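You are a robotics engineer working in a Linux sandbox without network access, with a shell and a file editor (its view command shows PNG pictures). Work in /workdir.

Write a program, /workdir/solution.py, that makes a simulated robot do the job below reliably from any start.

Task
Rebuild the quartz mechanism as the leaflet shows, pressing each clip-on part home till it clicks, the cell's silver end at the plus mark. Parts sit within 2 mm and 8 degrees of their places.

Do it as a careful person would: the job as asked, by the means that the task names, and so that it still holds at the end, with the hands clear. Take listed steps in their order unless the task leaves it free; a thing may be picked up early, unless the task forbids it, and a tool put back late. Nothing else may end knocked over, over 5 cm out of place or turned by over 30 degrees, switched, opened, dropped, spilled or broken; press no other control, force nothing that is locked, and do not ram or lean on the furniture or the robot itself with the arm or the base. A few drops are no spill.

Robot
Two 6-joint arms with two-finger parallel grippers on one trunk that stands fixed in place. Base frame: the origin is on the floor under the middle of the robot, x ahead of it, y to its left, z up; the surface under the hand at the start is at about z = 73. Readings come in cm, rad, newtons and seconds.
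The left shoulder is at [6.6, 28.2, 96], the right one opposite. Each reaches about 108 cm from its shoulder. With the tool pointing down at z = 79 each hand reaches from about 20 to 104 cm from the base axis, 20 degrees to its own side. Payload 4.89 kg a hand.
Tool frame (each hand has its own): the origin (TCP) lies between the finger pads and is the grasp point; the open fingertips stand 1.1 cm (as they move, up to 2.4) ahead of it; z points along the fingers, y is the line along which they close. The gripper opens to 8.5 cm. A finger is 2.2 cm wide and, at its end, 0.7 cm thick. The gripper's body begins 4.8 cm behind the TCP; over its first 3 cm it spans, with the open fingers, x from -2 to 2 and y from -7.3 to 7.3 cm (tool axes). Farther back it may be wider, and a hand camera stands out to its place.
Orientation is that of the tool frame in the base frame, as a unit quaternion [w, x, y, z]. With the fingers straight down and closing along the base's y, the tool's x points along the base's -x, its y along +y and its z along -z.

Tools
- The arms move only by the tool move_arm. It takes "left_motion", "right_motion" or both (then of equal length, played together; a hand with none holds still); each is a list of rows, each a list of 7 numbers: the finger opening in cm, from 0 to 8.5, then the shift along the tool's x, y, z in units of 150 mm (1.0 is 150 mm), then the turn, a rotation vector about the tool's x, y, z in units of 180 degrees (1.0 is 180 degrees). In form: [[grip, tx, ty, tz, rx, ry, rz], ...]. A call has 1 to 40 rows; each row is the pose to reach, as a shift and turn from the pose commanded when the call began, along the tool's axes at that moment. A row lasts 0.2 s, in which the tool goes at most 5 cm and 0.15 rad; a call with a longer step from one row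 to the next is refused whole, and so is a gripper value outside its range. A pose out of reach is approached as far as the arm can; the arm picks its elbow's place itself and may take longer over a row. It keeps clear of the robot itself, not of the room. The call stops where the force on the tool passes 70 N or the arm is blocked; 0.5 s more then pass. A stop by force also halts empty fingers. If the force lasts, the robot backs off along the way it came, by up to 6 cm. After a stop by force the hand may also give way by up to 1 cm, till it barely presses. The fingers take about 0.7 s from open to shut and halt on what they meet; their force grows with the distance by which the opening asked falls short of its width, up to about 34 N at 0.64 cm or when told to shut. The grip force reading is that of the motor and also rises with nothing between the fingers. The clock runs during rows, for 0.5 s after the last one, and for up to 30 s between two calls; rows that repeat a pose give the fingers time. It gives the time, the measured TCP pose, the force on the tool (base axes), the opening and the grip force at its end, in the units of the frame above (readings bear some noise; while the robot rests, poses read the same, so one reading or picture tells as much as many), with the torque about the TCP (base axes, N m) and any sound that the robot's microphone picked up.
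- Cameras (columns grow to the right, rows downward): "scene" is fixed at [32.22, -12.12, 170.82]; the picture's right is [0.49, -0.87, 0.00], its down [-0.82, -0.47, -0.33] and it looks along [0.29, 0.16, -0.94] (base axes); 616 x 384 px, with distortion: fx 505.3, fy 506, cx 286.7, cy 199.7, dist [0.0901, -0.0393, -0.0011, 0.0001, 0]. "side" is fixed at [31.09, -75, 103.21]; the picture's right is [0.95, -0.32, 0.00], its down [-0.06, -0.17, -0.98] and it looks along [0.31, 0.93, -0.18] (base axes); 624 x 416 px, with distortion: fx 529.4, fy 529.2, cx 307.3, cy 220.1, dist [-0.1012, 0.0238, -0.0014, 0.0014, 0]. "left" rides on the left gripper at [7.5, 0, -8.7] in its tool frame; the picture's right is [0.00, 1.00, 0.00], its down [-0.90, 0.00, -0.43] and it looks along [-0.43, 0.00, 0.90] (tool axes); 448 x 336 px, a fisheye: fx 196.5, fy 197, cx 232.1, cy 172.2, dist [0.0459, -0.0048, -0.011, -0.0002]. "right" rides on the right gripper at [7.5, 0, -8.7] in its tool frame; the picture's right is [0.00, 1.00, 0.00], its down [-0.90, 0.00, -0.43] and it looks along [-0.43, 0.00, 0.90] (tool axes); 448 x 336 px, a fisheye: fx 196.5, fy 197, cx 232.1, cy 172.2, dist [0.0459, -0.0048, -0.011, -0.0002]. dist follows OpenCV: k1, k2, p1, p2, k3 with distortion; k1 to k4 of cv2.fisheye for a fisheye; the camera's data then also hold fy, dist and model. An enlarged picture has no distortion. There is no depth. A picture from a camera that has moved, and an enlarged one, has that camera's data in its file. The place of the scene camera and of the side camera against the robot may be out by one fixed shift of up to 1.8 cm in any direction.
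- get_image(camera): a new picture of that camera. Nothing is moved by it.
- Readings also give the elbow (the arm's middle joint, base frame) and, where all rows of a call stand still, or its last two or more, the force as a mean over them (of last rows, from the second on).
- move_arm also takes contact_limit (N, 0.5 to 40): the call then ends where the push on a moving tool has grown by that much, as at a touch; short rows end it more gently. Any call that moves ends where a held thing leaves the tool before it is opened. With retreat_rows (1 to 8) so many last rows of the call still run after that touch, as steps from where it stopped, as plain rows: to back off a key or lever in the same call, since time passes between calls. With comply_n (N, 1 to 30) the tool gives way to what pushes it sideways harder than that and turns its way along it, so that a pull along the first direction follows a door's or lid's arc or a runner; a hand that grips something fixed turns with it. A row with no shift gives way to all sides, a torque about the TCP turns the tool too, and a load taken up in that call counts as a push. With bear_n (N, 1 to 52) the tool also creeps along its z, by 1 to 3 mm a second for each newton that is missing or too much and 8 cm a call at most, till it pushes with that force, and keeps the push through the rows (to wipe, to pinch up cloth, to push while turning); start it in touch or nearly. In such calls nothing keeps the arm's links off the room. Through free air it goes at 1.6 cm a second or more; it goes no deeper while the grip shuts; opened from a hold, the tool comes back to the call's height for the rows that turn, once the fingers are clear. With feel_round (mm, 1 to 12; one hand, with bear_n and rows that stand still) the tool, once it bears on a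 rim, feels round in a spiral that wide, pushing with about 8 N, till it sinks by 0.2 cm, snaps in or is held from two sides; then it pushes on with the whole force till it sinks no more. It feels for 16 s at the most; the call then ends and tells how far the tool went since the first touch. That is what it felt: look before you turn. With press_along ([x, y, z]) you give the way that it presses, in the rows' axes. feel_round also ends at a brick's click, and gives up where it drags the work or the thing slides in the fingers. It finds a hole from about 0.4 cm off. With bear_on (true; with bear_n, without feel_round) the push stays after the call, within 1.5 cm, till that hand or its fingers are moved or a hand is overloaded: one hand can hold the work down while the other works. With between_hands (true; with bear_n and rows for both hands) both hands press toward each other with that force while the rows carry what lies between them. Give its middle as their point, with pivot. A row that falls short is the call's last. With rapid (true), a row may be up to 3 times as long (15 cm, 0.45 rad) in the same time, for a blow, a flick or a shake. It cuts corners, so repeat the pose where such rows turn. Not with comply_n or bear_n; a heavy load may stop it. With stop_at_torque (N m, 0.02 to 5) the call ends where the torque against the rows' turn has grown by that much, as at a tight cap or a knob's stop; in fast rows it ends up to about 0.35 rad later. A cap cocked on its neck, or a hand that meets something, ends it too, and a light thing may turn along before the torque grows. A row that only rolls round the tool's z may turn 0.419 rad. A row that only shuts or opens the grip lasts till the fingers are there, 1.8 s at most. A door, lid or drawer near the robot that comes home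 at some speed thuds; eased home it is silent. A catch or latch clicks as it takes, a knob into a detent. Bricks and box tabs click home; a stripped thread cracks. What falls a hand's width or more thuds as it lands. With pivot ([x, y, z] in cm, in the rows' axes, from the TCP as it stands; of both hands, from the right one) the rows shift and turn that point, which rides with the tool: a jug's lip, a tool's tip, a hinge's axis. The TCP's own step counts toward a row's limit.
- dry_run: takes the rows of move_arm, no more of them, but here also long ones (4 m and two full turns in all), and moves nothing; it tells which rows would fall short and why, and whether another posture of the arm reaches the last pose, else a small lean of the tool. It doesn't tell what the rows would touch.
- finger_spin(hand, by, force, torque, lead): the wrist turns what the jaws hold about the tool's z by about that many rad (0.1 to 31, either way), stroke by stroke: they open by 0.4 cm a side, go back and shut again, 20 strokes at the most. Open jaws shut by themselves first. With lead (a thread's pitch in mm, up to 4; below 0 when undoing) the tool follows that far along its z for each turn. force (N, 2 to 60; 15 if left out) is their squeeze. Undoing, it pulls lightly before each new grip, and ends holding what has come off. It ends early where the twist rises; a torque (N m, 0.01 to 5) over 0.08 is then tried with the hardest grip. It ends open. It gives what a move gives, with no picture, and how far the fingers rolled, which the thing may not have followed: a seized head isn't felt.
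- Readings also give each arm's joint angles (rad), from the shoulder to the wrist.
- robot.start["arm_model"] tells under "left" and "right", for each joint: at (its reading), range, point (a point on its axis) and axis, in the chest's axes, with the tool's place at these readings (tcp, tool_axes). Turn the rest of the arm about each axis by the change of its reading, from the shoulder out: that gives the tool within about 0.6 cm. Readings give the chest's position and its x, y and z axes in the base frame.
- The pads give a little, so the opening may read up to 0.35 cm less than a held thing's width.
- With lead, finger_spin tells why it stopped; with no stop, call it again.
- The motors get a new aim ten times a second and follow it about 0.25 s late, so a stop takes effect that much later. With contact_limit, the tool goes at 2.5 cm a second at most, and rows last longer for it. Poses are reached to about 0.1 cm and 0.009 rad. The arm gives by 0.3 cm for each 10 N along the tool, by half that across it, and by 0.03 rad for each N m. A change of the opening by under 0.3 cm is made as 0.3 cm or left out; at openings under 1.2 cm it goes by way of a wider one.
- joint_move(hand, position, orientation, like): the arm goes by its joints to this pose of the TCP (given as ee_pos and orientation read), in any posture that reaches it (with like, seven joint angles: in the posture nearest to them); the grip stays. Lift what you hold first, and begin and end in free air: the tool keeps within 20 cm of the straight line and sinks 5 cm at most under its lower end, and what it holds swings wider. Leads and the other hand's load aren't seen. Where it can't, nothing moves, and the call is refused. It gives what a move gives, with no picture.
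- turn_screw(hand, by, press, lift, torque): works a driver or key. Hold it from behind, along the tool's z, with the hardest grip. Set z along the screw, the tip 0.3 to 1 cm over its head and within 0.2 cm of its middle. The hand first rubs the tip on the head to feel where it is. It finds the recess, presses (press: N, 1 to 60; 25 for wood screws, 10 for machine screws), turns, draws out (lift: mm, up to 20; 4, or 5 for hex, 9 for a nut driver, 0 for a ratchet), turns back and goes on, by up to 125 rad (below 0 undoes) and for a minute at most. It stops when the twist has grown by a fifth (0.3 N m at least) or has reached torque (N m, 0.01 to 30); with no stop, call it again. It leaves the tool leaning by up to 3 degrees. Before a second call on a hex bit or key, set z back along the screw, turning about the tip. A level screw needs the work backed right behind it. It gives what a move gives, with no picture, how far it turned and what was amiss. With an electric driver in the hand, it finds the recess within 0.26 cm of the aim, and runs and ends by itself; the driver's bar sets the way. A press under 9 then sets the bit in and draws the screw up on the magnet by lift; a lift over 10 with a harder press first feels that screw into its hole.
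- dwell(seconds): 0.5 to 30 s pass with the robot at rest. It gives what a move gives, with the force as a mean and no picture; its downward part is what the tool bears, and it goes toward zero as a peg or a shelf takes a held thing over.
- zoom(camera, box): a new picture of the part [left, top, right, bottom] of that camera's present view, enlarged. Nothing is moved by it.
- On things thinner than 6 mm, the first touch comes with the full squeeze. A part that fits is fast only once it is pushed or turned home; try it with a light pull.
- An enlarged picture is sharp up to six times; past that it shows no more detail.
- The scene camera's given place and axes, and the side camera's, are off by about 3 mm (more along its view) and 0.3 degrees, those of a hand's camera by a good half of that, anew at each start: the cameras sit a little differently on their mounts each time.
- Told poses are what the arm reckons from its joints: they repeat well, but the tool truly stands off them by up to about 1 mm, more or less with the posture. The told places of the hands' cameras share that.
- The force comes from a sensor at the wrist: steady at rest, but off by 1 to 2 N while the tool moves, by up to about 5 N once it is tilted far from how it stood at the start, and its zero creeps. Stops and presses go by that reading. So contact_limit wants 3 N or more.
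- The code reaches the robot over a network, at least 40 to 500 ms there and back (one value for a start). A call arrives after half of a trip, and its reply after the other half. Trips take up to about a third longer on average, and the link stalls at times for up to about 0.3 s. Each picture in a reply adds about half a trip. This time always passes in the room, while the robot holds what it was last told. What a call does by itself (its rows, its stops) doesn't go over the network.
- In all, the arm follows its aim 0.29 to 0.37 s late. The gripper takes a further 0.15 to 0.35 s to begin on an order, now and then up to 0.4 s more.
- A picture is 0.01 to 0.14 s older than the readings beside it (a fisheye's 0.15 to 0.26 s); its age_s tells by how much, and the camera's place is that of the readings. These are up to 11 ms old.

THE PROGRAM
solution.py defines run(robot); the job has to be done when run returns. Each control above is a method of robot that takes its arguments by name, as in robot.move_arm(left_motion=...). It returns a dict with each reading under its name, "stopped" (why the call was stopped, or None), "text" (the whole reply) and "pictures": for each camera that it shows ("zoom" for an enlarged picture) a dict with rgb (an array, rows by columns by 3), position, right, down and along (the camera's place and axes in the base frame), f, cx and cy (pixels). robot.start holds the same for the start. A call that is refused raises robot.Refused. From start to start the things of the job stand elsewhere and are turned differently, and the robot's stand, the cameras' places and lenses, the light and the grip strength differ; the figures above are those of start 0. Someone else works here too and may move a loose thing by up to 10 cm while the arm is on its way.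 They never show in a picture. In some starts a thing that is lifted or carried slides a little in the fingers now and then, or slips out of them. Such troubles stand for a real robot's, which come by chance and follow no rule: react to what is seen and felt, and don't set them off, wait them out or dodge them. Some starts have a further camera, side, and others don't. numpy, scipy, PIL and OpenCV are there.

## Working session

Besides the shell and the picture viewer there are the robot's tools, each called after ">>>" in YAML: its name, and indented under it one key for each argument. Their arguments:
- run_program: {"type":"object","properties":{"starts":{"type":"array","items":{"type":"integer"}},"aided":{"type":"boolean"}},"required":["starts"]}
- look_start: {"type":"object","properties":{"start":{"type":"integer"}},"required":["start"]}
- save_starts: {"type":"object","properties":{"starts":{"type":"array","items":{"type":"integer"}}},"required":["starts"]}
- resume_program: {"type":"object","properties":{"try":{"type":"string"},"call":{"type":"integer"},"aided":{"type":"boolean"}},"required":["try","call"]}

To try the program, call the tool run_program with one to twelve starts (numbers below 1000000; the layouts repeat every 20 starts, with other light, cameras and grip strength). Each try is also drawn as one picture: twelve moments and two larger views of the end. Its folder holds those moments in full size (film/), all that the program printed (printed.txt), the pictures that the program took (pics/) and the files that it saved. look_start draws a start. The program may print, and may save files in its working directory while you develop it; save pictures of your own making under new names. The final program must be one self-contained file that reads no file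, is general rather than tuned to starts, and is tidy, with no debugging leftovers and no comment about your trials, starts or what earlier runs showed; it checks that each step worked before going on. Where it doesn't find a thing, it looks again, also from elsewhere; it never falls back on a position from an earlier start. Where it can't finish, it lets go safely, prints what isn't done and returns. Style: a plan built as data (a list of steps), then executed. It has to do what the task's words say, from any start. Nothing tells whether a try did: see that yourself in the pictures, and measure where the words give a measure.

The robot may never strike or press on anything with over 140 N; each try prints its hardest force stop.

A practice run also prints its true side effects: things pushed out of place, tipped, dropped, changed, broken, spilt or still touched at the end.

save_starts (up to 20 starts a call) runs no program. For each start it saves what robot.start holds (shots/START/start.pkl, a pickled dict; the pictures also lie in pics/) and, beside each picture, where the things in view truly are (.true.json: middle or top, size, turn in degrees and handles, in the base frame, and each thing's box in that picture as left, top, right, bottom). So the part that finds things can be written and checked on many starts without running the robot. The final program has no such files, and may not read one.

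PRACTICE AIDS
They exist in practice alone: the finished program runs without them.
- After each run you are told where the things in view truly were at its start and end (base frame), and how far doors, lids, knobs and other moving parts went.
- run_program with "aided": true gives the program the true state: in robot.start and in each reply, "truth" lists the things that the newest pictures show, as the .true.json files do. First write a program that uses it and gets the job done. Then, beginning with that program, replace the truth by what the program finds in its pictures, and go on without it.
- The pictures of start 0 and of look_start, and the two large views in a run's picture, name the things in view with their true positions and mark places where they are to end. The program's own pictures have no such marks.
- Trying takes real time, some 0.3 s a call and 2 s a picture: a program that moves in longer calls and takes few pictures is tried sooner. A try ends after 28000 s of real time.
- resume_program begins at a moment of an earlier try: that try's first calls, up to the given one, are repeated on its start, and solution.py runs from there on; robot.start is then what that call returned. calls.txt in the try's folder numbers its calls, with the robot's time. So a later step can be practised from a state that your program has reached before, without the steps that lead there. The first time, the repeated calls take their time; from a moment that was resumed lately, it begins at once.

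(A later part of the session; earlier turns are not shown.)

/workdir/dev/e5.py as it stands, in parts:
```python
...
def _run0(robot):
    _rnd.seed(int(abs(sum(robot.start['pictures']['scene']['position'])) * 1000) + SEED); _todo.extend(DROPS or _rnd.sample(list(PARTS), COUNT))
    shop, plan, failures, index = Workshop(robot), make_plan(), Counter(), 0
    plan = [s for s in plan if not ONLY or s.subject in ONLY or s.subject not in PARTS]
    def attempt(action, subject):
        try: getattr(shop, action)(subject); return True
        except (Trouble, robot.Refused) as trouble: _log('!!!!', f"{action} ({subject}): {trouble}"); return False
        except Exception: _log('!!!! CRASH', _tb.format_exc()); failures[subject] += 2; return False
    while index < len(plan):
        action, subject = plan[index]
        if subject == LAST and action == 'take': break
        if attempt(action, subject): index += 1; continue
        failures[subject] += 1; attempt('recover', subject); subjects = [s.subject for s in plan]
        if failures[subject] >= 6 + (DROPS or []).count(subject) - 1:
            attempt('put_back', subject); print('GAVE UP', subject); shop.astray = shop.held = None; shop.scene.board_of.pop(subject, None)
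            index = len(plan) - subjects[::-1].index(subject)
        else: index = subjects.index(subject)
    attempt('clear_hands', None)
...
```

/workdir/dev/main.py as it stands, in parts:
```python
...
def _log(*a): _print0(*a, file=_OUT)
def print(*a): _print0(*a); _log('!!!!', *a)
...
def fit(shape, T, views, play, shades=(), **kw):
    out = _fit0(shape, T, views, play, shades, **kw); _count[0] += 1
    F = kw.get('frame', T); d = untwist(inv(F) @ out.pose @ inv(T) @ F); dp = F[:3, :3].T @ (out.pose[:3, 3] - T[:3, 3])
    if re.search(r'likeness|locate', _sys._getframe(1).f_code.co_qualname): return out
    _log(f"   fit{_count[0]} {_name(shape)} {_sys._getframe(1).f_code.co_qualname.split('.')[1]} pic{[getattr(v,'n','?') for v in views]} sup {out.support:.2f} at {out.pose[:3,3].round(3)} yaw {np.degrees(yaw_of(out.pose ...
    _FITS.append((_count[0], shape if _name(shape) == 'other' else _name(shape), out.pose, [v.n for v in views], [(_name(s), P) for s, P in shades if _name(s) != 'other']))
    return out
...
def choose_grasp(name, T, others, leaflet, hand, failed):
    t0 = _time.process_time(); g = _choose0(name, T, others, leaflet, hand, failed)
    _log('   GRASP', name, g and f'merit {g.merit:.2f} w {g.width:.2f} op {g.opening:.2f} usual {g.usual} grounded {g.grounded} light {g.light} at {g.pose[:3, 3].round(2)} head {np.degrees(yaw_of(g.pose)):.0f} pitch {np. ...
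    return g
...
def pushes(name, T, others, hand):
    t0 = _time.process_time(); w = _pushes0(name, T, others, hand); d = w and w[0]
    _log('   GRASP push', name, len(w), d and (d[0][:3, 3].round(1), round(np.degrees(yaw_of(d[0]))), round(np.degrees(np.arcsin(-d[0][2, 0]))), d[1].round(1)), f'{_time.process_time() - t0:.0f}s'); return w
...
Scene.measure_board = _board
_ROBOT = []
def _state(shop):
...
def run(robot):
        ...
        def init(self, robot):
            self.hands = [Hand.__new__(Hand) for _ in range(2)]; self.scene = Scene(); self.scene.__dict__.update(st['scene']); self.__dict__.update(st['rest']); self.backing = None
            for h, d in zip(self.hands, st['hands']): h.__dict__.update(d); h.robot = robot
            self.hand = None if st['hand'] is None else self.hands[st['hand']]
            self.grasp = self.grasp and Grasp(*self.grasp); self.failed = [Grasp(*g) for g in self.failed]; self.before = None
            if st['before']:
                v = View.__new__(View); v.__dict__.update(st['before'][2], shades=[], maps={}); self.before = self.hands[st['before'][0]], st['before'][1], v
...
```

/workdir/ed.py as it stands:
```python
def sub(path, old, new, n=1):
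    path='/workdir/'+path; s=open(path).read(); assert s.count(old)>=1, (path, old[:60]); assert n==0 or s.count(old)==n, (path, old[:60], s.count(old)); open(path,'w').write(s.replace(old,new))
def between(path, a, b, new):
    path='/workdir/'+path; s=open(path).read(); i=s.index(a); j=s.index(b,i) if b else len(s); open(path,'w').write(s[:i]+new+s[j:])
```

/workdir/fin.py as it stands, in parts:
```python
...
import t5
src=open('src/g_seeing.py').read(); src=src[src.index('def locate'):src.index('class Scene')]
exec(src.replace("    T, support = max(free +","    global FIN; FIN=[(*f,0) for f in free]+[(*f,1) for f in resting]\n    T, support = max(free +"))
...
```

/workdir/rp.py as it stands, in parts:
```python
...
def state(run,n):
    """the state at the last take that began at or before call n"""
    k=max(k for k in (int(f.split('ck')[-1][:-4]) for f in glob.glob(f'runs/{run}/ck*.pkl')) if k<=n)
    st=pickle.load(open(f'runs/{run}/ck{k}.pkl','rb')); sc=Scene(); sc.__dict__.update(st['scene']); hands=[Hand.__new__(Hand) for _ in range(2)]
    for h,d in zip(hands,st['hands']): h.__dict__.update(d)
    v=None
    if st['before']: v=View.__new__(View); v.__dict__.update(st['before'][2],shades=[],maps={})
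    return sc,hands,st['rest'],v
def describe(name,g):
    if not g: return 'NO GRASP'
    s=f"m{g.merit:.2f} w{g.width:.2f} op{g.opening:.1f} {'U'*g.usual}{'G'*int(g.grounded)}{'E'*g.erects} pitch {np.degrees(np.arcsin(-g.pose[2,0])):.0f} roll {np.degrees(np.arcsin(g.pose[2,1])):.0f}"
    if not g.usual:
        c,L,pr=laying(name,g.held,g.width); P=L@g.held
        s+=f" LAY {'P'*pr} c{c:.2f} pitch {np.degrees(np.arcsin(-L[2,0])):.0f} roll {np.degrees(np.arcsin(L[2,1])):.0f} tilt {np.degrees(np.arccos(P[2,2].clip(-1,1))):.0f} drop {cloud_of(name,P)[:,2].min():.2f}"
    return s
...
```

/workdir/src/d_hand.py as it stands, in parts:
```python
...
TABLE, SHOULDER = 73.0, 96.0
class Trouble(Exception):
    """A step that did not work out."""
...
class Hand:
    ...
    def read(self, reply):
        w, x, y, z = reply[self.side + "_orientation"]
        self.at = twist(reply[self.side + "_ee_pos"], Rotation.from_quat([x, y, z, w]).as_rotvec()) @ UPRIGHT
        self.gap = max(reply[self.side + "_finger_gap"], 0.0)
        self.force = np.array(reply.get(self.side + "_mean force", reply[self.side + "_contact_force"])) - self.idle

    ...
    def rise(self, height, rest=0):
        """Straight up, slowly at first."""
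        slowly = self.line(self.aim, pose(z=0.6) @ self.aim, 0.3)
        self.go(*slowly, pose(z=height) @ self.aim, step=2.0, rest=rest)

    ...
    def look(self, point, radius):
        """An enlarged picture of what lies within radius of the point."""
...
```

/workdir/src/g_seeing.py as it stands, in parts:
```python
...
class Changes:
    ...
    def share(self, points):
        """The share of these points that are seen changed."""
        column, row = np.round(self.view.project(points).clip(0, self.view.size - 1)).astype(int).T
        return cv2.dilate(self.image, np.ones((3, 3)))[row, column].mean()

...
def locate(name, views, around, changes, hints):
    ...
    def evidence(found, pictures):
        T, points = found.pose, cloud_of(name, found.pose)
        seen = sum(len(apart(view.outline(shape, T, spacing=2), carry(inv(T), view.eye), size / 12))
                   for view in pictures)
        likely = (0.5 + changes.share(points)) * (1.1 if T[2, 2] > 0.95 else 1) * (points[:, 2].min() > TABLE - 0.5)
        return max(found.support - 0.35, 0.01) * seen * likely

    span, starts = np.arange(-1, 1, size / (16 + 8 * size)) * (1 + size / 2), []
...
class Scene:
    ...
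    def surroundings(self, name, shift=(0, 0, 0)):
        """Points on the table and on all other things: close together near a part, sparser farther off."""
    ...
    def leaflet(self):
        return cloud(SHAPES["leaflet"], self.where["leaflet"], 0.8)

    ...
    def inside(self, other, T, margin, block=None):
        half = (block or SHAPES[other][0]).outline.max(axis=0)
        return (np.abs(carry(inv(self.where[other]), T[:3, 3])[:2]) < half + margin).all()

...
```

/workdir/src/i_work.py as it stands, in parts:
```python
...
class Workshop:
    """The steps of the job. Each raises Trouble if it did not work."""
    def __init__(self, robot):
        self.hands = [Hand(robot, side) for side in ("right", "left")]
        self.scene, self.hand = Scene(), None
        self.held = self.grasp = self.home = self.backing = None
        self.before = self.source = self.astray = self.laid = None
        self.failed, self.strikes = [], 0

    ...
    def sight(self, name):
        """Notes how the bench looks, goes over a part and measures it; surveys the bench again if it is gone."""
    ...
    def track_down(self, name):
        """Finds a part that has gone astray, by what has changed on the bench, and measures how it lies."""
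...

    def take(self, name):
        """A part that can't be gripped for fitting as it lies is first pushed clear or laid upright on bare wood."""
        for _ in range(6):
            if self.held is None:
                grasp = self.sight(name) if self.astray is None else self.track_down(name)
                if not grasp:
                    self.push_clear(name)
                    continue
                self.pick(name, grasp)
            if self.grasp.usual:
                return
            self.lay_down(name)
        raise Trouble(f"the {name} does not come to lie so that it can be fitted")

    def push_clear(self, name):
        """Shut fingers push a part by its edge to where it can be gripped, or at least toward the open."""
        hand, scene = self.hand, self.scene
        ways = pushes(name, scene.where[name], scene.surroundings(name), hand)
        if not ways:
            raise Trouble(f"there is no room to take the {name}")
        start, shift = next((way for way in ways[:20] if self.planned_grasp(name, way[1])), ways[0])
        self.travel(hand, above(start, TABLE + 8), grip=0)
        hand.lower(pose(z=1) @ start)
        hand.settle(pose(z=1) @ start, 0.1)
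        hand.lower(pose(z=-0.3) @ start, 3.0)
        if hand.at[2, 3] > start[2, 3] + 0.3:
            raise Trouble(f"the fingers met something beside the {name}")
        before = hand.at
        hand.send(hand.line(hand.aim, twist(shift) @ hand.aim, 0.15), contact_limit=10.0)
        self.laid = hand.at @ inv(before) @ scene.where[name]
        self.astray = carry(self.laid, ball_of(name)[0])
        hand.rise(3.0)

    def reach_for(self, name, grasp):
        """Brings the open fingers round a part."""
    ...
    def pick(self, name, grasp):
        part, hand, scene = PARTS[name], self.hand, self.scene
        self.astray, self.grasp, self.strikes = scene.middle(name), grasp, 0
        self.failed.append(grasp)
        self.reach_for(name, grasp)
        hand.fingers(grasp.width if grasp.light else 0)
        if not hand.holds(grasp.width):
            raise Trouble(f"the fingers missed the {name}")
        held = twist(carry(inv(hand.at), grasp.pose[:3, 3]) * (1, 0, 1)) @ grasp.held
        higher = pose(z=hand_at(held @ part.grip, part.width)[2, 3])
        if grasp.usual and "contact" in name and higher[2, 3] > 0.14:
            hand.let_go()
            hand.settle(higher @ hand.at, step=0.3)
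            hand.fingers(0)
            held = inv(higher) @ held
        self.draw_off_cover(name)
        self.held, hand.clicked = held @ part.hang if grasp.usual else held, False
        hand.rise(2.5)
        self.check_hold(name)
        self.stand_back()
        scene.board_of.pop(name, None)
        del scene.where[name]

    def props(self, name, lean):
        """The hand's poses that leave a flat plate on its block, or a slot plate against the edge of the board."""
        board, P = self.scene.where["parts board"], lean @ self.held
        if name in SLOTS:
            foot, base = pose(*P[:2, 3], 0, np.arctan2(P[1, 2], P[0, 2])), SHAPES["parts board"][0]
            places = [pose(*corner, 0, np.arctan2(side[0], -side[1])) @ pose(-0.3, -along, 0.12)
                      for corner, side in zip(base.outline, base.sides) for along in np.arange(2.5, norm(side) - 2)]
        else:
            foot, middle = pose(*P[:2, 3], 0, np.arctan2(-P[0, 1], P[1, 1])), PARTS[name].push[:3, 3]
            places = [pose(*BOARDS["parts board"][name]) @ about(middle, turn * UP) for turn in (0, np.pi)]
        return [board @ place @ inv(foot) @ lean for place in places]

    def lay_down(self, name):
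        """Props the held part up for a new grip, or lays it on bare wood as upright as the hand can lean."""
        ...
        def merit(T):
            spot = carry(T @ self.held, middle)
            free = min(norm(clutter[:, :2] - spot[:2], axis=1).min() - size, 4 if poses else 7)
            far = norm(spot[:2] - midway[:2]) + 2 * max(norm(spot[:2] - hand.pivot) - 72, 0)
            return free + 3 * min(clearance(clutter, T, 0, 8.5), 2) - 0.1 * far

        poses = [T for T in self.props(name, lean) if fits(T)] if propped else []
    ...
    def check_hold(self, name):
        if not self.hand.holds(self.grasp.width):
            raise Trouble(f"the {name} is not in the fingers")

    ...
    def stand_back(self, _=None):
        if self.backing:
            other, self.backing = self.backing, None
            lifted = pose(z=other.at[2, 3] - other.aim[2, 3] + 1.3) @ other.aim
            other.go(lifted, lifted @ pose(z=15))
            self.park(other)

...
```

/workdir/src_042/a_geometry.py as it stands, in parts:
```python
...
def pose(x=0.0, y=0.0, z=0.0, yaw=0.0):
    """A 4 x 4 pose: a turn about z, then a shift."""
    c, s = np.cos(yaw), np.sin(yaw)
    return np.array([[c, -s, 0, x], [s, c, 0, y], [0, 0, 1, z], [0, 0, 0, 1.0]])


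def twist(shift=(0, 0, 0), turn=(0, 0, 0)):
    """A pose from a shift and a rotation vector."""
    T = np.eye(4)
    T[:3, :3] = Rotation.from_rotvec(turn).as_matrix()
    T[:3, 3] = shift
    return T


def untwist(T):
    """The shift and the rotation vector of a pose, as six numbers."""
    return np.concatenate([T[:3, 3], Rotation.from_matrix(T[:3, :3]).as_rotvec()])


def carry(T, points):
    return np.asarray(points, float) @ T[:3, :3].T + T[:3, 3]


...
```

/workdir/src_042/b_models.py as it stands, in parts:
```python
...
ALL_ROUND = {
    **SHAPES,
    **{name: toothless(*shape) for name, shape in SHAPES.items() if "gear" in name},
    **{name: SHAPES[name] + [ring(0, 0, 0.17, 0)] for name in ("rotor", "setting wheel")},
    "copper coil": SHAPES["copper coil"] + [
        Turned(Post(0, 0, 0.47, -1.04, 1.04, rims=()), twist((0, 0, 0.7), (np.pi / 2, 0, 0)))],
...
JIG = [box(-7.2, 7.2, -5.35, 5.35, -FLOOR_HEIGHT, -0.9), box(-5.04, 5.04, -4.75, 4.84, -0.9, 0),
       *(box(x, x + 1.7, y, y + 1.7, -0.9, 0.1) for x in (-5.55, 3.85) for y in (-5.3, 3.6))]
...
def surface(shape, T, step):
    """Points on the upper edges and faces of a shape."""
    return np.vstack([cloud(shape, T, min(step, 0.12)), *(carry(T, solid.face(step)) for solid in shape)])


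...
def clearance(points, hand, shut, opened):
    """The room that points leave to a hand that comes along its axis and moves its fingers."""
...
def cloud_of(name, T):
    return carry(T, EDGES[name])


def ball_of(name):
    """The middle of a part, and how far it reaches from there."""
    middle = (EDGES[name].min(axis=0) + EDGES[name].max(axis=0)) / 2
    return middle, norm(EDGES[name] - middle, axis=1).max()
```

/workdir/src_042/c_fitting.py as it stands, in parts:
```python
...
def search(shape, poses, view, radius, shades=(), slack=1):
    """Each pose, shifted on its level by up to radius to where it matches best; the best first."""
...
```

```bash
cd /workdir; python3 - <<'E'
from ed import *
S='src/g_seeing.py'
sub(S,'''        likely = (0.5 + changes.share(points)) * (1.1 if T[2, 2] > 0.95 else 1) * (points[:, 2].min() > TABLE - 0.5)
        return max(found.support - 0.35, 0.01) * seen * likely
''','''        hinted = any(norm(untwist(inv(hint) @ T)) < 0.7 for hint in hints)
        likely = (0.5 + changes.share(points)) * (1 + 0.1 * (T[2, 2] > 0.95) + 0.4 * hinted)
        return max(found.support - 0.35, 0.01) * seen * likely * (points[:, 2].min() > TABLE - 0.5)
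''')
sub('rp.py',"{'E'*g.erects}","{'L'*int(g.light)}")
E
python3 build.py main e5 f1; head -20 off.py; cat > r8.py <<'E'
from rp import *
import sys
rng=np.random.default_rng(int(sys.argv[1]))
from collections import Counter
C=Counter(); t0=time.time()
for run in ('043_start62','043_start64','043_start66','043_start67'):
  for name in ('gold contact','circuit card','hanger plate'):
    n=int(re.search(r'== take %s c(\d+)'%name,open(f'runs/{run}/log.txt').read())[1]); sc,hands,rest,v=state(run,n)
    src=sc.where[name][:3,3].copy(); H=sc.where['housing']; hand=hands[0] if src[1]<20 else hands[1]
    done=0
    while done<5:
        p=src+(H[:3,3]-src)*rng.uniform(0,1.1)+rng.normal(0,2.5,3)
        lie={'gold contact':twist(turn=(0,np.pi/2,0)),'circuit card':twist(turn=(-np.pi/2,0,0)),'hanger plate':np.eye(4)}[name]
        T=pose(0,0,0,rng.uniform(0,7))@lie; T=twist(-carry(T,ball_of(name)[0]))@T; T=pose(*p[:2],-cloud_of(name,T)[:,2].min())@T
        sc.where[name]=pose(z=TABLE)@T; O=sc.surroundings(name); own=surface(ALL_ROUND[name],T,.12)
        idx=KDTree(own[:,:2]).query(O[:,:2])[0]<0.1; top=O[idx,2].max()
        on=KDTree(O[idx&(O[:,2]>top-.05)][:,:2]).query(own[:,:2])[0]<0.2
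        if on.mean()<0.8: continue
        done+=1; T=pose(z=top)@T; sc.where[name]=T; zone='table' if top<TABLE+.1 else 'housing' if sc.inside('housing',T,0,JIG[0]) else 'board'
        t1=time.time(); g=choose_grasp(name,T,sc.surroundings(name),sc.leaflet(),hand,[]); out=describe(name,g); key='direct'
        if not g:
            W=pushes(name,T,sc.surroundings(name),hand); key='stuck' if not W else 'push-nograsp'
            for k,(P,s) in enumerate(W[:20]):
                g=choose_grasp(name,twist(s)@T,sc.surroundings(name,s),sc.leaflet(),hand,[])
                if g: key='push'; break
            out=f'{len(W)} pushes {key} '+(f'#{k} {norm(s):.1f} '+describe(name,g) if g else '')
        C[name[:4],zone,key]+=1; print(name[:4],zone,round(top-TABLE,2),out,f'{time.time()-t1:.1f}s')
print(sorted(C.items()))
E
python3 r8.py 0
```

```text
2313 lines
"""offline helpers: exec src, load logged views"""
import glob, pickle, numpy as np
from util import *
exec(open('/workdir/src/head.py').read() + ''.join('\n' + open(p).read() for p in sorted(glob.glob('/workdir/src/?_*.py'))))
np.set_printoptions(suppress=True, precision=3, linewidth=170)
def views_of(d):
    d = sorted(glob.glob(f'/workdir/runs/{d}'))[0]
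    log = pickle.load(open(d + '/views.pkl', 'rb')); fs = sorted(glob.glob(d + '/pics/*_zoom.png'), key=lambda f: int(f.split('/')[-1].split('_')[0])); out = []
    for l, f in zip(log, fs[-len(log):]):
        v = View(dict(rgb=np.array(Image.open(f).convert('RGB')), f=l['f'], cx=l['c'][0], cy=l['c'][1]), l['camera'], [(finger_shape(l['gap']), l['at'])])
        v.n, v.at, v.gap, v.side = l['n'], l['at'], l['gap'], l['side']; out.append(v)
    return out
_views_of = views_of
def views_of(d):
    out = _views_of(d); d = sorted(glob.glob(f'/workdir/runs/{d}'))[0]; log = {l['n']: l for l in pickle.load(open(d + '/views.pkl', 'rb'))}
    for v in out: v.finger_row = log[v.n].get('row', np.inf)
    return out
PAL = {"wood": (170,130,80), "smoke": (110,70,30), "white": (255,255,255), "dark": (20,20,20), "yellow": (255,230,0), "blue": (60,110,255), "green": (0,200,0), "red": (255,0,0), "copper": (200,80,0), "gold": (150,150,0), "steel": (150,150,170)}
def plan_image(plan, k=0):
    return sum(plan.layers[k][t][..., None] * np.array(PAL[t]) for t in plan.layers[k])[::-1, ::-1]
gold table 0.0 m1.11 w1.20 op1.7 GL pitch -42 roll 0 LAY P c0.16 pitch 36 roll 0 tilt 12 drop -0.00 0.2s
gold board 1.0 m1.16 w1.20 op1.7 GL pitch -42 roll 0 LAY P c0.60 pitch 36 roll 0 tilt 12 drop 0.29 0.3s
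gold board 1.0 m-0.09 w1.80 op2.3 GL pitch 30 roll 0 LAY  c0.76 pitch 30 roll 0 tilt 90 drop 0.07 0.3s
gold housing 0.57 11 pushes push #0 4.7 m2.53 w1.20 op2.1  pitch 30 roll 0 LAY P c0.19 pitch -48 roll 0 tilt 12 drop 0.01 2.3s
gold board 1.0 m1.10 w1.20 op1.7 GL pitch -42 roll 0 LAY P c0.16 pitch 36 roll 0 tilt 12 drop -0.00 0.3s
circ table 0.0 m0.96 w3.80 op4.3 GL pitch 30 roll -0 LAY P c0.19 pitch -48 roll 0 tilt 12 drop 0.01 0.4s
circ table 0.0 m1.19 w3.80 op4.3 GL pitch -42 roll 0 LAY P c0.16 pitch 36 roll 0 tilt 12 drop -0.00 0.4s
circ table 0.0 m1.32 w3.80 op4.3 GL pitch -42 roll -0 LAY  c0.76 pitch -36 roll 0 tilt 96 drop 0.00 0.4s
circ table 0.0 m1.24 w3.80 op4.3 GL pitch -42 roll -0 LAY  c0.76 pitch -36 roll 0 tilt 96 drop 0.00 0.4s
circ table 0.0 m0.05 w1.90 op2.4 GL pitch -36 roll 0 LAY  c0.75 pitch -30 roll 0 tilt 90 drop 0.00 0.4s
hang board 1.86 m2.56 w3.00 op3.9  pitch -36 roll 0 LAY P c0.56 pitch -36 roll 0 tilt 0 drop 0.35 0.4s
hang housing 3.91 m1.19 w3.00 op3.5 GL pitch -36 roll 0 LAY P c0.13 pitch -36 roll 0 tilt 0 drop 0.07 0.6s
hang table 0.0 m1.20 w3.00 op3.5 GL pitch -48 roll 0 LAY P c0.14 pitch -48 roll 0 tilt 0 drop 0.06 0.4s
hang housing 3.91 m1.20 w3.00 op3.5 GL pitch -36 roll 0 LAY P c0.14 pitch -36 roll 0 tilt 0 drop 0.07 0.5s
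hang housing 3.91 m1.20 w3.00 op3.5 GL pitch -48 roll 0 LAY P c0.14 pitch -48 roll 0 tilt 0 drop 0.06 0.5s
gold board 1.0 m1.10 w1.20 op1.7 GL pitch -42 roll 0 LAY P c0.16 pitch 36 roll 0 tilt 12 drop 0.00 0.3s
gold housing 3.7 m1.22 w1.20 op1.7 GL pitch -42 roll 0 LAY P c0.16 pitch 36 roll 0 tilt 12 drop 0.00 0.4s
gold housing 3.7 m1.24 w1.20 op1.7 GL pitch -42 roll 0 LAY P c0.16 pitch 36 roll 0 tilt 12 drop -0.00 0.4s
gold table 0.0 m1.11 w1.20 op1.7 GL pitch -42 roll 0 LAY P c0.16 pitch 36 roll 0 tilt 12 drop 0.00 0.2s
gold board 1.0 m1.17 w1.20 op1.7 GL pitch -42 roll 0 LAY P c0.16 pitch 36 roll 0 tilt 12 drop -0.00 0.2s
circ table 0.0 m1.20 w3.80 op4.3 GL pitch 30 roll -0 LAY  c0.74 pitch 24 roll 0 tilt 84 drop -0.00 0.3s
circ table 0.0 m1.19 w3.80 op4.3 GL pitch -42 roll 0 LAY P c0.16 pitch 36 roll 0 tilt 12 drop 0.00 0.4s
circ table 0.0 m1.30 w3.80 op4.3 GL pitch -42 roll -0 LAY  c0.76 pitch -36 roll 0 tilt 96 drop -0.00 0.4s
circ table 0.0 m0.07 w1.90 op2.4 GL pitch -36 roll 0 LAY  c0.75 pitch -30 roll 0 tilt 90 drop -0.00 0.4s
circ table 0.0 m0.96 w3.80 op4.3 GL pitch 30 roll -0 LAY P c0.19 pitch -48 roll 0 tilt 12 drop 0.01 0.4s
hang board 1.0 m1.19 w3.00 op3.5 GL pitch -48 roll 0 LAY P c0.14 pitch -48 roll 0 tilt 0 drop 0.06 0.5s
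hang housing 3.91 m1.20 w3.00 op3.5 GL pitch -36 roll 0 LAY P c0.14 pitch -36 roll 0 tilt 0 drop 0.07 0.7s
hang board 1.86 m1.20 w3.00 op3.5 GL pitch -48 roll 0 LAY P c0.14 pitch -48 roll 0 tilt 0 drop 0.06 0.4s
hang board 1.86 m3.09 w3.00 op3.9  pitch -0 roll 0 LAY P c0.62 pitch -0 roll 0 tilt 0 drop 0.42 0.5s
hang housing 3.91 m1.19 w3.00 op3.5 GL pitch -36 roll 0 LAY P c0.13 pitch -36 roll 0 tilt 0 drop 0.07 0.7s
gold board 1.0 m1.11 w1.20 op1.7 GL pitch -42 roll 0 LAY P c0.16 pitch 36 roll 0 tilt 12 drop -0.00 0.3s
gold table 0.0 m-0.08 w1.80 op2.3 GL pitch -30 roll 0 LAY  c0.75 pitch -24 roll 0 tilt 90 drop 0.00 0.2s
gold table 0.0 m1.14 w1.20 op1.7 GL pitch -42 roll 0 LAY P c0.16 pitch 36 roll 0 tilt 12 drop 0.00 0.3s
gold table 0.0 m1.10 w1.20 op1.7 GL pitch -42 roll 0 LAY  c0.76 pitch -36 roll 0 tilt 96 drop 0.00 0.3s
gold board 1.0 m1.11 w1.20 op1.7 GL pitch -42 roll 0 LAY P c0.16 pitch 36 roll 0 tilt 12 drop 0.00 0.3s
circ table 0.0 m1.20 w3.80 op4.3 GL pitch -42 roll 0 LAY P c0.16 pitch 36 roll 0 tilt 12 drop 0.00 0.3s
circ table 0.0 m0.96 w3.80 op4.3 GL pitch 30 roll -0 LAY P c0.19 pitch -48 roll 0 tilt 12 drop 0.01 0.4s
circ table 0.0 m0.05 w1.90 op2.4 GL pitch -36 roll 0 LAY  c0.75 pitch -30 roll 0 tilt 90 drop 0.00 0.4s
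circ table 0.0 m1.31 w3.80 op4.3 GL pitch -42 roll 0 LAY P c0.46 pitch 36 roll 0 tilt 12 drop 0.20 0.4s
circ table 0.0 m1.24 w3.80 op4.3 GL pitch -42 roll 0 LAY P c0.16 pitch 36 roll 0 tilt 12 drop 0.00 0.4s
hang housing 3.91 m1.20 w3.00 op3.5 GL pitch -48 roll 0 LAY P c0.14 pitch -48 roll 0 tilt 0 drop 0.06 0.6s
hang table 0.0 m1.22 w3.00 op3.5 GL pitch -48 roll 0 LAY P c0.14 pitch -48 roll 0 tilt 0 drop 0.06 0.3s
hang table 0.0 m1.15 w3.00 op3.5 GL pitch -36 roll 0 LAY P c0.13 pitch -36 roll 0 tilt 0 drop 0.07 0.3s
hang board 1.0 m1.27 w3.00 op3.5 GL pitch -48 roll 0 LAY P c0.17 pitch -48 roll 0 tilt 0 drop 0.08 0.4s
hang table 0.0 m1.08 w3.00 op3.5 GL pitch -48 roll 0 LAY P c0.09 pitch -48 roll 0 tilt 0 drop 0.03 0.3s
gold board 1.0 m1.10 w1.20 op1.7 GL pitch -42 roll 0 LAY P c0.16 pitch 36 roll 0 tilt 12 drop -0.00 0.3s
gold board 1.0 m1.10 w1.20 op1.7 GL pitch -42 roll 0 LAY P c0.16 pitch 36 roll 0 tilt 12 drop -0.00 0.3s
gold housing 3.7 m1.16 w1.20 op1.7 GL pitch -30 roll 0 LAY P c0.63 pitch 42 roll 0 tilt 18 drop 0.13 0.3s
gold board 1.0 m1.16 w1.20 op1.7 GL pitch -42 roll 0 LAY  c0.76 pitch -36 roll 0 tilt 96 drop -0.00 0.3s
gold board 1.0 m1.10 w1.20 op1.7 GL pitch -42 roll 0 LAY  c0.76 pitch -36 roll 0 tilt 84 drop 0.01 0.2s
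circ board 1.0 0 pushes stuck  0.6s
circ board 1.0 m1.19 w3.80 op4.3 GL pitch -42 roll 0 LAY P c0.16 pitch 36 roll 0 tilt 12 drop 0.00 0.3s
circ board 1.0 m1.20 w3.80 op4.3 GL pitch -42 roll 0 LAY P c0.16 pitch 36 roll 0 tilt 12 drop 0.00 0.4s
circ board 1.0 m1.20 w3.80 op4.3 GL pitch -42 roll 0 LAY P c0.16 pitch 36 roll 0 tilt 12 drop 0.00 0.3s
circ board 1.0 m0.02 w1.90 op2.4 GL pitch -48 roll 0 LAY  c0.77 pitch -42 roll 0 tilt 90 drop 0.00 0.4s
hang board 1.0 m1.18 w3.00 op3.5 GL pitch -48 roll 0 LAY P c0.14 pitch -48 roll 0 tilt 0 drop 0.06 0.3s
hang housing 3.91 m1.21 w3.00 op3.5 GL pitch -48 roll 0 LAY P c0.14 pitch -48 roll 0 tilt 0 drop 0.06 0.4s
hang board 1.0 m1.19 w3.00 op3.5 GL pitch -48 roll 0 LAY P c0.13 pitch -48 roll 0 tilt 0 drop 0.06 0.3s
hang housing 3.91 m1.25 w3.00 op3.5 GL pitch -48 roll 0 LAY P c0.16 pitch -48 roll 0 tilt 0 drop 0.07 0.5s
hang housing 3.91 m1.20 w3.00 op3.5 GL pitch -48 roll 0 LAY P c0.13 pitch -48 roll 0 tilt 0 drop 0.06 0.5s
[(('circ', 'board', 'direct'), 4), (('circ', 'board', 'stuck'), 1), (('circ', 'table', 'direct'), 15), (('gold', 'board', 'direct'), 11), (('gold', 'housing', 'direct'), 3), (('gold', 'housing', 'push'), 1), (('gold', 'table', 'direct'), 5), (('hang', 'board', 'direct'), 7), (('hang', 'housing', 'direct'), 9), (('hang', 'table', 'direct'), 4)]
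```

```bash
cd /workdir; python3 - <<'E'
from ed import *
W='src/i_work.py'
sub(W,'''            return free + 3 * min(clearance(clutter, T, 0, 8.5), 2) - 0.1 * far
''','''            return free + 3 * min(clearance(clutter, T, 0, 8.5), 2) - 0.1 * far + abs(T[0, 1])
''')
between(W,'    def take','    def push_clear','''    def take(self, name):
        """A part that can't be gripped for fitting as it lies is first pushed clear or laid upright on bare wood."""
        for _ in range(7):
            if self.held is None:
                grasp = self.sight(name) if self.astray is None else self.track_down(name)
                stubborn = self.misses > 1 and name not in self.scene.board_of
                if (stubborn or not grasp) and self.push_clear(name):
                    continue
                if not grasp:
                    raise Trouble(f"there is no room to take the {name}")
                self.pick(name, grasp)
            if self.grasp.usual:
                return
            self.lay_down(name)
        raise Trouble(f"the {name} does not come to lie so that it can be fitted")

''')
sub(W,'''        if not ways:
            raise Trouble(f"there is no room to take the {name}")
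        start, shift =''','''        if not ways:
            return False
        self.misses, self.astray = 0, carry(scene.where[name], ball_of(name)[0])
        start, shift =''')
sub(W,'''        self.astray = carry(self.laid, ball_of(name)[0])
        hand.rise(3.0)
''','''        self.astray = carry(self.laid, ball_of(name)[0])
        hand.rise(3.0)
        return True
''')
sub(W,'''to where it can be gripped, or at least toward the open."""''','''to where it can be gripped, or toward the open, if they can."""''')
sub(W,'self.failed, self.strikes = [], 0','self.failed, self.strikes, self.misses = [], 0, 0')
sub(W,'''        self.failed.append(grasp)
''','''        self.failed.append(grasp)
        self.misses += 1
''')
sub(W,'''        self.stand_back()
        scene.board_of.pop(name, None)
        del scene.where[name]
''','''        self.stand_back()
        self.misses = 0
        scene.board_of.pop(name, None)
        del scene.where[name]
''')
# a light grip is checked by a look at where the plate lay
sub(W,'''        self.check_hold(name)
        self.stand_back()
        self.misses = 0
''','''        self.check_hold(name)
        if grasp.light and self.left_behind(name):
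            self.held = None
            raise Trouble(f"the {name} was not lifted")
        self.stand_back()
        self.misses = 0
''')
sub(W,'''    def props(self''','''    def left_behind(self, name):
        """A light grip can't be felt, so the camera looks whether the plate is between the pads."""
        hand, shape = self.hand, ALL_ROUND[name]
        view = hand.look(carry(hand.at @ self.held, ball_of(name)[0]), ball_of(name)[1] + 3)
        lifted, lying = (fit(shape, search(shape, [T], view, radius)[0].pose, [view], [0.1] * 3 + [0.1] * 3).support
                         for T, radius in ((hand.at @ self.held, 0.3), (self.scene.where[name], 0.6)))
        return lying > lifted + 0.15

    def props(self''')
sub('dev/main.py','_ROBOT = []','''_left0 = Workshop.left_behind
def _left(self, name):
    out = _left0(self, name); _log('   GRASP left_behind', out, [(t['centre'], t['tilt']) for t in _ROBOT[0].truth or [] if t['name'] == name]); return out
Workshop.left_behind = _left
_ROBOT = []''')
sub('dev/main.py',"self.backing = None\n","self.backing = None; self.misses = 0\n")
sub('dev/e5.py',"shop.astray = shop.held = None;","shop.astray = shop.held = None; shop.failed, shop.misses = [], 0;")
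E
python3 build.py main e5 f1
```

```text
2334 lines
```

>>> run_program:
  starts: [0,4,6,7,2]
  aided: true

```text
start 0: the program ran to its end; ended at 1486 s after 528 calls; force stops 0; side effects: none; picture: runs/049_start0/film.png
truly, at the start (base frame, cm): stator plate middle [68.3, -16.7, 75.0], turned -89.0 degrees; copper coil middle [61.8, -6.7, 75.5], turned -89.0 degrees; rotor middle [56.8, 2.9, 73.9], turned -164.0 degrees; white gear middle [57.9, -0.3, 73.8], turned 29.0 degrees; yellow gear middle [67.0, 23.9, 73.7], turned 88.0 degrees; blue gear middle [55.5, 31.6, 75.5], turned -72.0 degrees; red gear middle [58.9, 21.1, 75.4], turned -72.0 degrees; green gear middle [51.9, 24.6, 75.4], turned -72.0 degrees; circuit card middle [61.6, -11.9, 74.9], turned -89.0 degrees; bridge plate middle [67.7, -9.0, 75.0], turned -89.0 degrees; gold contact middle [61.9, -17.5, 74.9], turned -89.0 degrees; silver contact middle [62.0, -21.8, 74.9], turned -89.0 degrees; smoky cover middle [50.6, 6.2, 74.1], turned -99.0 degrees; setting wheel middle [81.7, -17.5, 73.6], turned 29.0 degrees; hanger plate middle [68.1, -21.8, 75.0], turned -89.0 degrees; red cell middle [42.0, 6.0, 73.7], turned -36.0 degrees
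truly, at the end (base frame, cm): stator plate middle [68.3, -16.7, 75.0], turned -89.0 degrees; copper coil middle [62.2, -7.7, 74.5], turned -87.0 degrees; rotor middle [56.8, 2.9, 73.9], turned -164.0 degrees; white gear middle [57.3, 0.3, 73.8], turned 19.0 degrees; yellow gear middle [66.7, 24.2, 73.7], turned 90.0 degrees; blue gear middle [55.5, 31.6, 75.5], turned -72.0 degrees; red gear middle [58.9, 21.1, 75.4], turned -72.0 degrees; green gear middle [51.9, 24.6, 75.4], turned -72.0 degrees; circuit card middle [64.6, 8.5, 75.5], turned -90.0 degrees; bridge plate middle [62.0, 7.2, 76.6], turned -90.0 degrees; gold contact middle [67.4, 5.1, 75.4], turned -90.0 degrees; silver contact middle [67.4, 10.4, 75.4], turned -91.0 degrees; smoky cover middle [62.3, 7.8, 76.0], turned -90.0 degrees; setting wheel middle [81.7, -17.5, 73.6], turned 29.0 degrees; hanger plate middle [70.5, 7.7, 74.6], turned -90.0 degrees; red cell middle [42.0, 6.0, 73.7], turned -36.0 degrees
sim time 1485.3 cpu 365

start 4: the program ran to its end; ended at 2168 s after 907 calls; force stops 0; side effects: none; picture: runs/049_start4/film.png
truly, at the start (base frame, cm): stator plate middle [57.1, -16.6, 75.0], turned -83.0 degrees; copper coil middle [49.5, -7.3, 75.5], turned -83.0 degrees; rotor middle [61.9, 9.6, 73.9], turned 100.0 degrees; white gear middle [64.4, 20.3, 73.8], turned 177.0 degrees; yellow gear middle [31.7, 10.0, 73.7], turned -169.0 degrees; blue gear middle [55.8, 39.4, 75.5], turned -81.0 degrees; red gear middle [57.6, 28.5, 75.4], turned -81.0 degrees; green gear middle [51.2, 33.1, 75.4], turned -81.0 degrees; circuit card middle [49.9, -12.5, 74.9], turned -83.0 degrees; bridge plate middle [55.7, -8.9, 75.0], turned -83.0 degrees;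 gold contact middle [50.8, -18.1, 74.9], turned -83.0 degrees; silver contact middle [51.3, -22.3, 74.9], turned -83.0 degrees; smoky cover middle [39.2, 20.9, 74.1], turned -54.0 degrees; setting wheel middle [38.9, -0.4, 73.6], turned 146.0 degrees; hanger plate middle [57.4, -21.6, 75.0], turned -83.0 degrees; red cell middle [34.7, -16.6, 73.7], turned 45.0 degrees
truly, at the end (base frame, cm): stator plate middle [57.1, -16.6, 75.0], turned -83.0 degrees; copper coil middle [49.5, -7.3, 75.5], turned -83.0 degrees; rotor middle [62.1, 9.6, 73.9], turned 106.0 degrees; white gear middle [64.4, 20.3, 73.8], turned 177.0 degrees; yellow gear middle [31.7, 10.0, 73.7], turned -169.0 degrees; blue gear middle [55.8, 39.4, 75.5], turned -81.0 degrees; red gear middle [57.6, 28.5, 75.4], turned -81.0 degrees; green gear middle [51.2, 33.1, 75.4], turned -81.0 degrees; circuit card middle [54.6, 8.4, 75.7], turned -89.0 degrees; bridge plate middle [52.1, 7.1, 76.8], turned -89.0 degrees; gold contact middle [57.5, 5.1, 75.8], turned -89.0 degrees; silver contact middle [57.4, 10.4, 75.5], turned -89.0 degrees; smoky cover middle [52.3, 7.7, 76.2], turned -89.0 degrees; setting wheel middle [38.9, -0.4, 73.6], turned 146.0 degrees; hanger plate middle [60.5, 7.7, 74.7], turned 91.0 degrees; red cell middle [34.7, -16.6, 73.7], turned 45.0 degrees
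GAVE UP hanger plate
sim time 2167.5 cpu 614

start 6: the program ran to its end; ended at 1869 s after 693 calls; force stops 0; side effects: none; picture: runs/049_start6/film.png
truly, at the start (base frame, cm): stator plate middle [65.2, -17.7, 75.0], turned -87.0 degrees; copper coil middle [58.2, -8.0, 75.5], turned -87.0 degrees; rotor middle [73.6, 0.9, 73.9], turned 68.0 degrees; white gear middle [59.3, 40.5, 73.8], turned 121.0 degrees; yellow gear middle [70.5, 18.5, 73.7], turned -74.0 degrees; blue gear middle [71.2, 38.0, 75.5], turned -91.0 degrees; red gear middle [71.1, 27.0, 75.4], turned -91.0 degrees; green gear middle [65.6, 32.6, 75.4], turned -91.0 degrees; circuit card middle [58.3, -13.2, 74.9], turned -87.0 degrees; bridge plate middle [64.3, -10.0, 75.0], turned -87.0 degrees; gold contact middle [58.8, -18.8, 74.9], turned -87.0 degrees; silver contact middle [59.1, -23.0, 74.9], turned -87.0 degrees; smoky cover middle [52.0, 20.7, 74.1], turned 157.0 degrees; setting wheel middle [75.0, -17.0, 73.6], turned -88.0 degrees; hanger plate middle [65.2, -22.8, 75.0], turned -87.0 degrees; red cell middle [46.6, -5.8, 73.7], turned 124.0 degrees
truly, at the end (base frame, cm): stator plate middle [65.2, -18.8, 74.5], turned -82.0 degrees; copper coil middle [58.6, -7.6, 75.5], turned -87.0 degrees; rotor middle [73.6, 0.9, 73.9], turned 68.0 degrees; white gear middle [59.3, 40.5, 73.8], turned 121.0 degrees; yellow gear middle [70.5, 18.5, 73.7], turned -74.0 degrees; blue gear middle [71.2, 38.0, 75.5], turned -91.0 degrees; red gear middle [71.1, 27.0, 75.4], turned -91.0 degrees; green gear middle [65.6, 32.6, 75.4], turned -91.0 degrees; circuit card middle [49.9, -5.3, 73.1], turned -176.0 degrees; bridge plate middle [62.0, 7.2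, 76.6], turned -90.0 degrees; gold contact middle [67.4, 5.1, 75.4], turned -90.0 degrees; silver contact middle [54.8, -21.0, 74.1], turned -134.0 degrees; smoky cover middle [62.3, 7.8, 76.0], turned -90.0 degrees; setting wheel middle [75.0, -17.0, 73.6], turned -88.0 degrees; hanger plate middle [70.5, 7.8, 74.6], turned -90.0 degrees; red cell middle [46.6, -5.8, 73.7], turned 124.0 degrees
GAVE UP circuit card
GAVE UP silver contact
sim time 1868.7 cpu 698

start 7: the program ran to its end; ended at 2416 s after 879 calls; force stops 0; side effects: none; picture: runs/049_start7/film.png
truly, at the start (base frame, cm): stator plate middle [73.3, -19.3, 75.0], turned -102.0 degrees; copper coil middle [69.2, -8.1, 75.5], turned -102.0 degrees; rotor middle [65.9, 0.1, 73.9], turned -76.0 degrees; white gear middle [72.7, 34.1, 73.8], turned 29.0 degrees; yellow gear middle [83.3, 13.5, 73.7], turned 100.0 degrees; blue gear middle [72.4, 28.8, 75.5], turned -90.0 degrees; red gear middle [72.4, 17.8, 75.4], turned -90.0 degrees; green gear middle [66.8, 23.3, 75.4], turned -90.0 degrees; circuit card middle [67.8, -13.1, 74.9], turned -102.0 degrees; bridge plate middle [74.5, -11.7, 75.0], turned -102.0 degrees; gold contact middle [66.9, -18.6, 74.9], turned -102.0 degrees; silver contact middle [65.9, -22.8, 74.9], turned -102.0 degrees; smoky cover middle [60.4, 7.1, 74.1], turned 17.0 degrees; setting wheel middle [55.0, -27.7, 73.6], turned -27.0 degrees; hanger plate middle [71.9, -24.2, 75.0], turned -102.0 degrees; red cell middle [70.2, -30.4, 73.7], turned -46.0 degrees
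truly, at the end (base frame, cm): stator plate middle [73.3, -19.3, 75.0], turned -102.0 degrees; copper coil middle [69.2, -8.1, 75.5], turned -101.0 degrees; rotor middle [65.9, 0.1, 73.9], turned -76.0 degrees; white gear middle [72.7, 34.1, 73.8], turned 29.0 degrees; yellow gear middle [83.3, 13.5, 73.7], turned 100.0 degrees; blue gear middle [72.4, 28.8, 75.5], turned -90.0 degrees; red gear middle [72.4, 17.8, 75.4], turned -90.0 degrees; green gear middle [66.8, 23.3, 75.4], turned -90.0 degrees; circuit card middle [74.6, 3.5, 75.5], turned -90.0 degrees; bridge plate middle [72.0, 2.2, 76.6], turned -90.0 degrees; gold contact middle [77.4, 0.1, 75.4], turned -90.0 degrees; silver contact middle [84.9, -22.0, 73.1], turned 90.0 degrees; smoky cover middle [72.3, 2.8, 76.0], turned -90.0 degrees; setting wheel middle [55.0, -27.7, 73.6], turned -27.0 degrees; hanger plate middle [80.5, 2.8, 74.6], turned -90.0 degrees; red cell middle [70.2, -30.4, 73.7], turned -46.0 degrees
GAVE UP silver contact
sim time 2415.8 cpu 898

start 2: the program ran to its end; ended at 5095 s after 1710 calls; force stops 0; side effects: none; picture: runs/049_start2/film.png
truly, at the start (base frame, cm): stator plate middle [53.0, -21.4, 75.0], turned -89.0 degrees; copper coil middle [46.4, -11.4, 75.5], turned -89.0 degrees; rotor middle [44.8, -3.9, 73.9], turned -10.0 degrees; white gear middle [37.0, 10.5, 73.8], turned -54.0 degrees; yellow gear middle [60.9, 26.9, 73.7], turned -63.0 degrees; blue gear middle [46.6, 29.5, 75.5], turned -91.0 degrees; red gear middle [46.5, 18.5, 75.4], turned -91.0 degrees; green gear middle [41.0, 24.0, 75.4], turned -91.0 degrees; circuit card middle [46.2, -16.6, 74.9], turned -89.0 degrees; bridge plate middle [52.4, -13.7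, 75.0], turned -89.0 degrees; gold contact middle [46.6, -22.2, 74.9], turned -89.0 degrees; silver contact middle [46.7, -26.5, 74.9], turned -89.0 degrees; smoky cover middle [34.7, -1.8, 74.1], turned -90.0 degrees; setting wheel middle [59.9, -8.2, 73.6], turned 77.0 degrees; hanger plate middle [52.8, -26.5, 75.0], turned -89.0 degrees; red cell middle [33.8, -20.8, 73.7], turned -44.0 degrees
truly, at the end (base frame, cm): stator plate middle [67.1, -28.4, 74.2], turned 91.0 degrees; copper coil middle [47.6, -5.6, 73.5], turned -64.0 degrees; rotor middle [44.8, -3.9, 73.9], turned -10.0 degrees; white gear middle [37.0, 10.5, 73.8], turned -54.0 degrees; yellow gear middle [60.9, 26.9, 73.7], turned -63.0 degrees; blue gear middle [46.6, 29.5, 75.5], turned -91.0 degrees; red gear middle [46.5, 18.5, 75.4], turned -91.0 degrees; green gear middle [41.0, 24.0, 75.4], turned -91.0 degrees; circuit card middle [65.2, -21.7, 73.2], turned 91.0 degrees; bridge plate middle [51.4, -6.5, 73.6], turned -71.0 degrees; gold contact middle [76.9, -20.1, 74.3], turned 101.0 degrees; silver contact middle [72.7, -21.7, 74.3], turned 77.0 degrees; smoky cover middle [52.2, 2.8, 76.0], turned -90.0 degrees; setting wheel middle [60.6, -8.5, 73.6], turned 78.0 degrees; hanger plate middle [56.4, -19.5, 73.1], turned -78.0 degrees; red cell middle [33.8, -20.8, 73.7], turned -44.0 degrees
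GAVE UP circuit card
GAVE UP bridge plate
GAVE UP silver contact
GAVE UP gold contact
GAVE UP hanger plate
sim time 5095.4 cpu 1977
```

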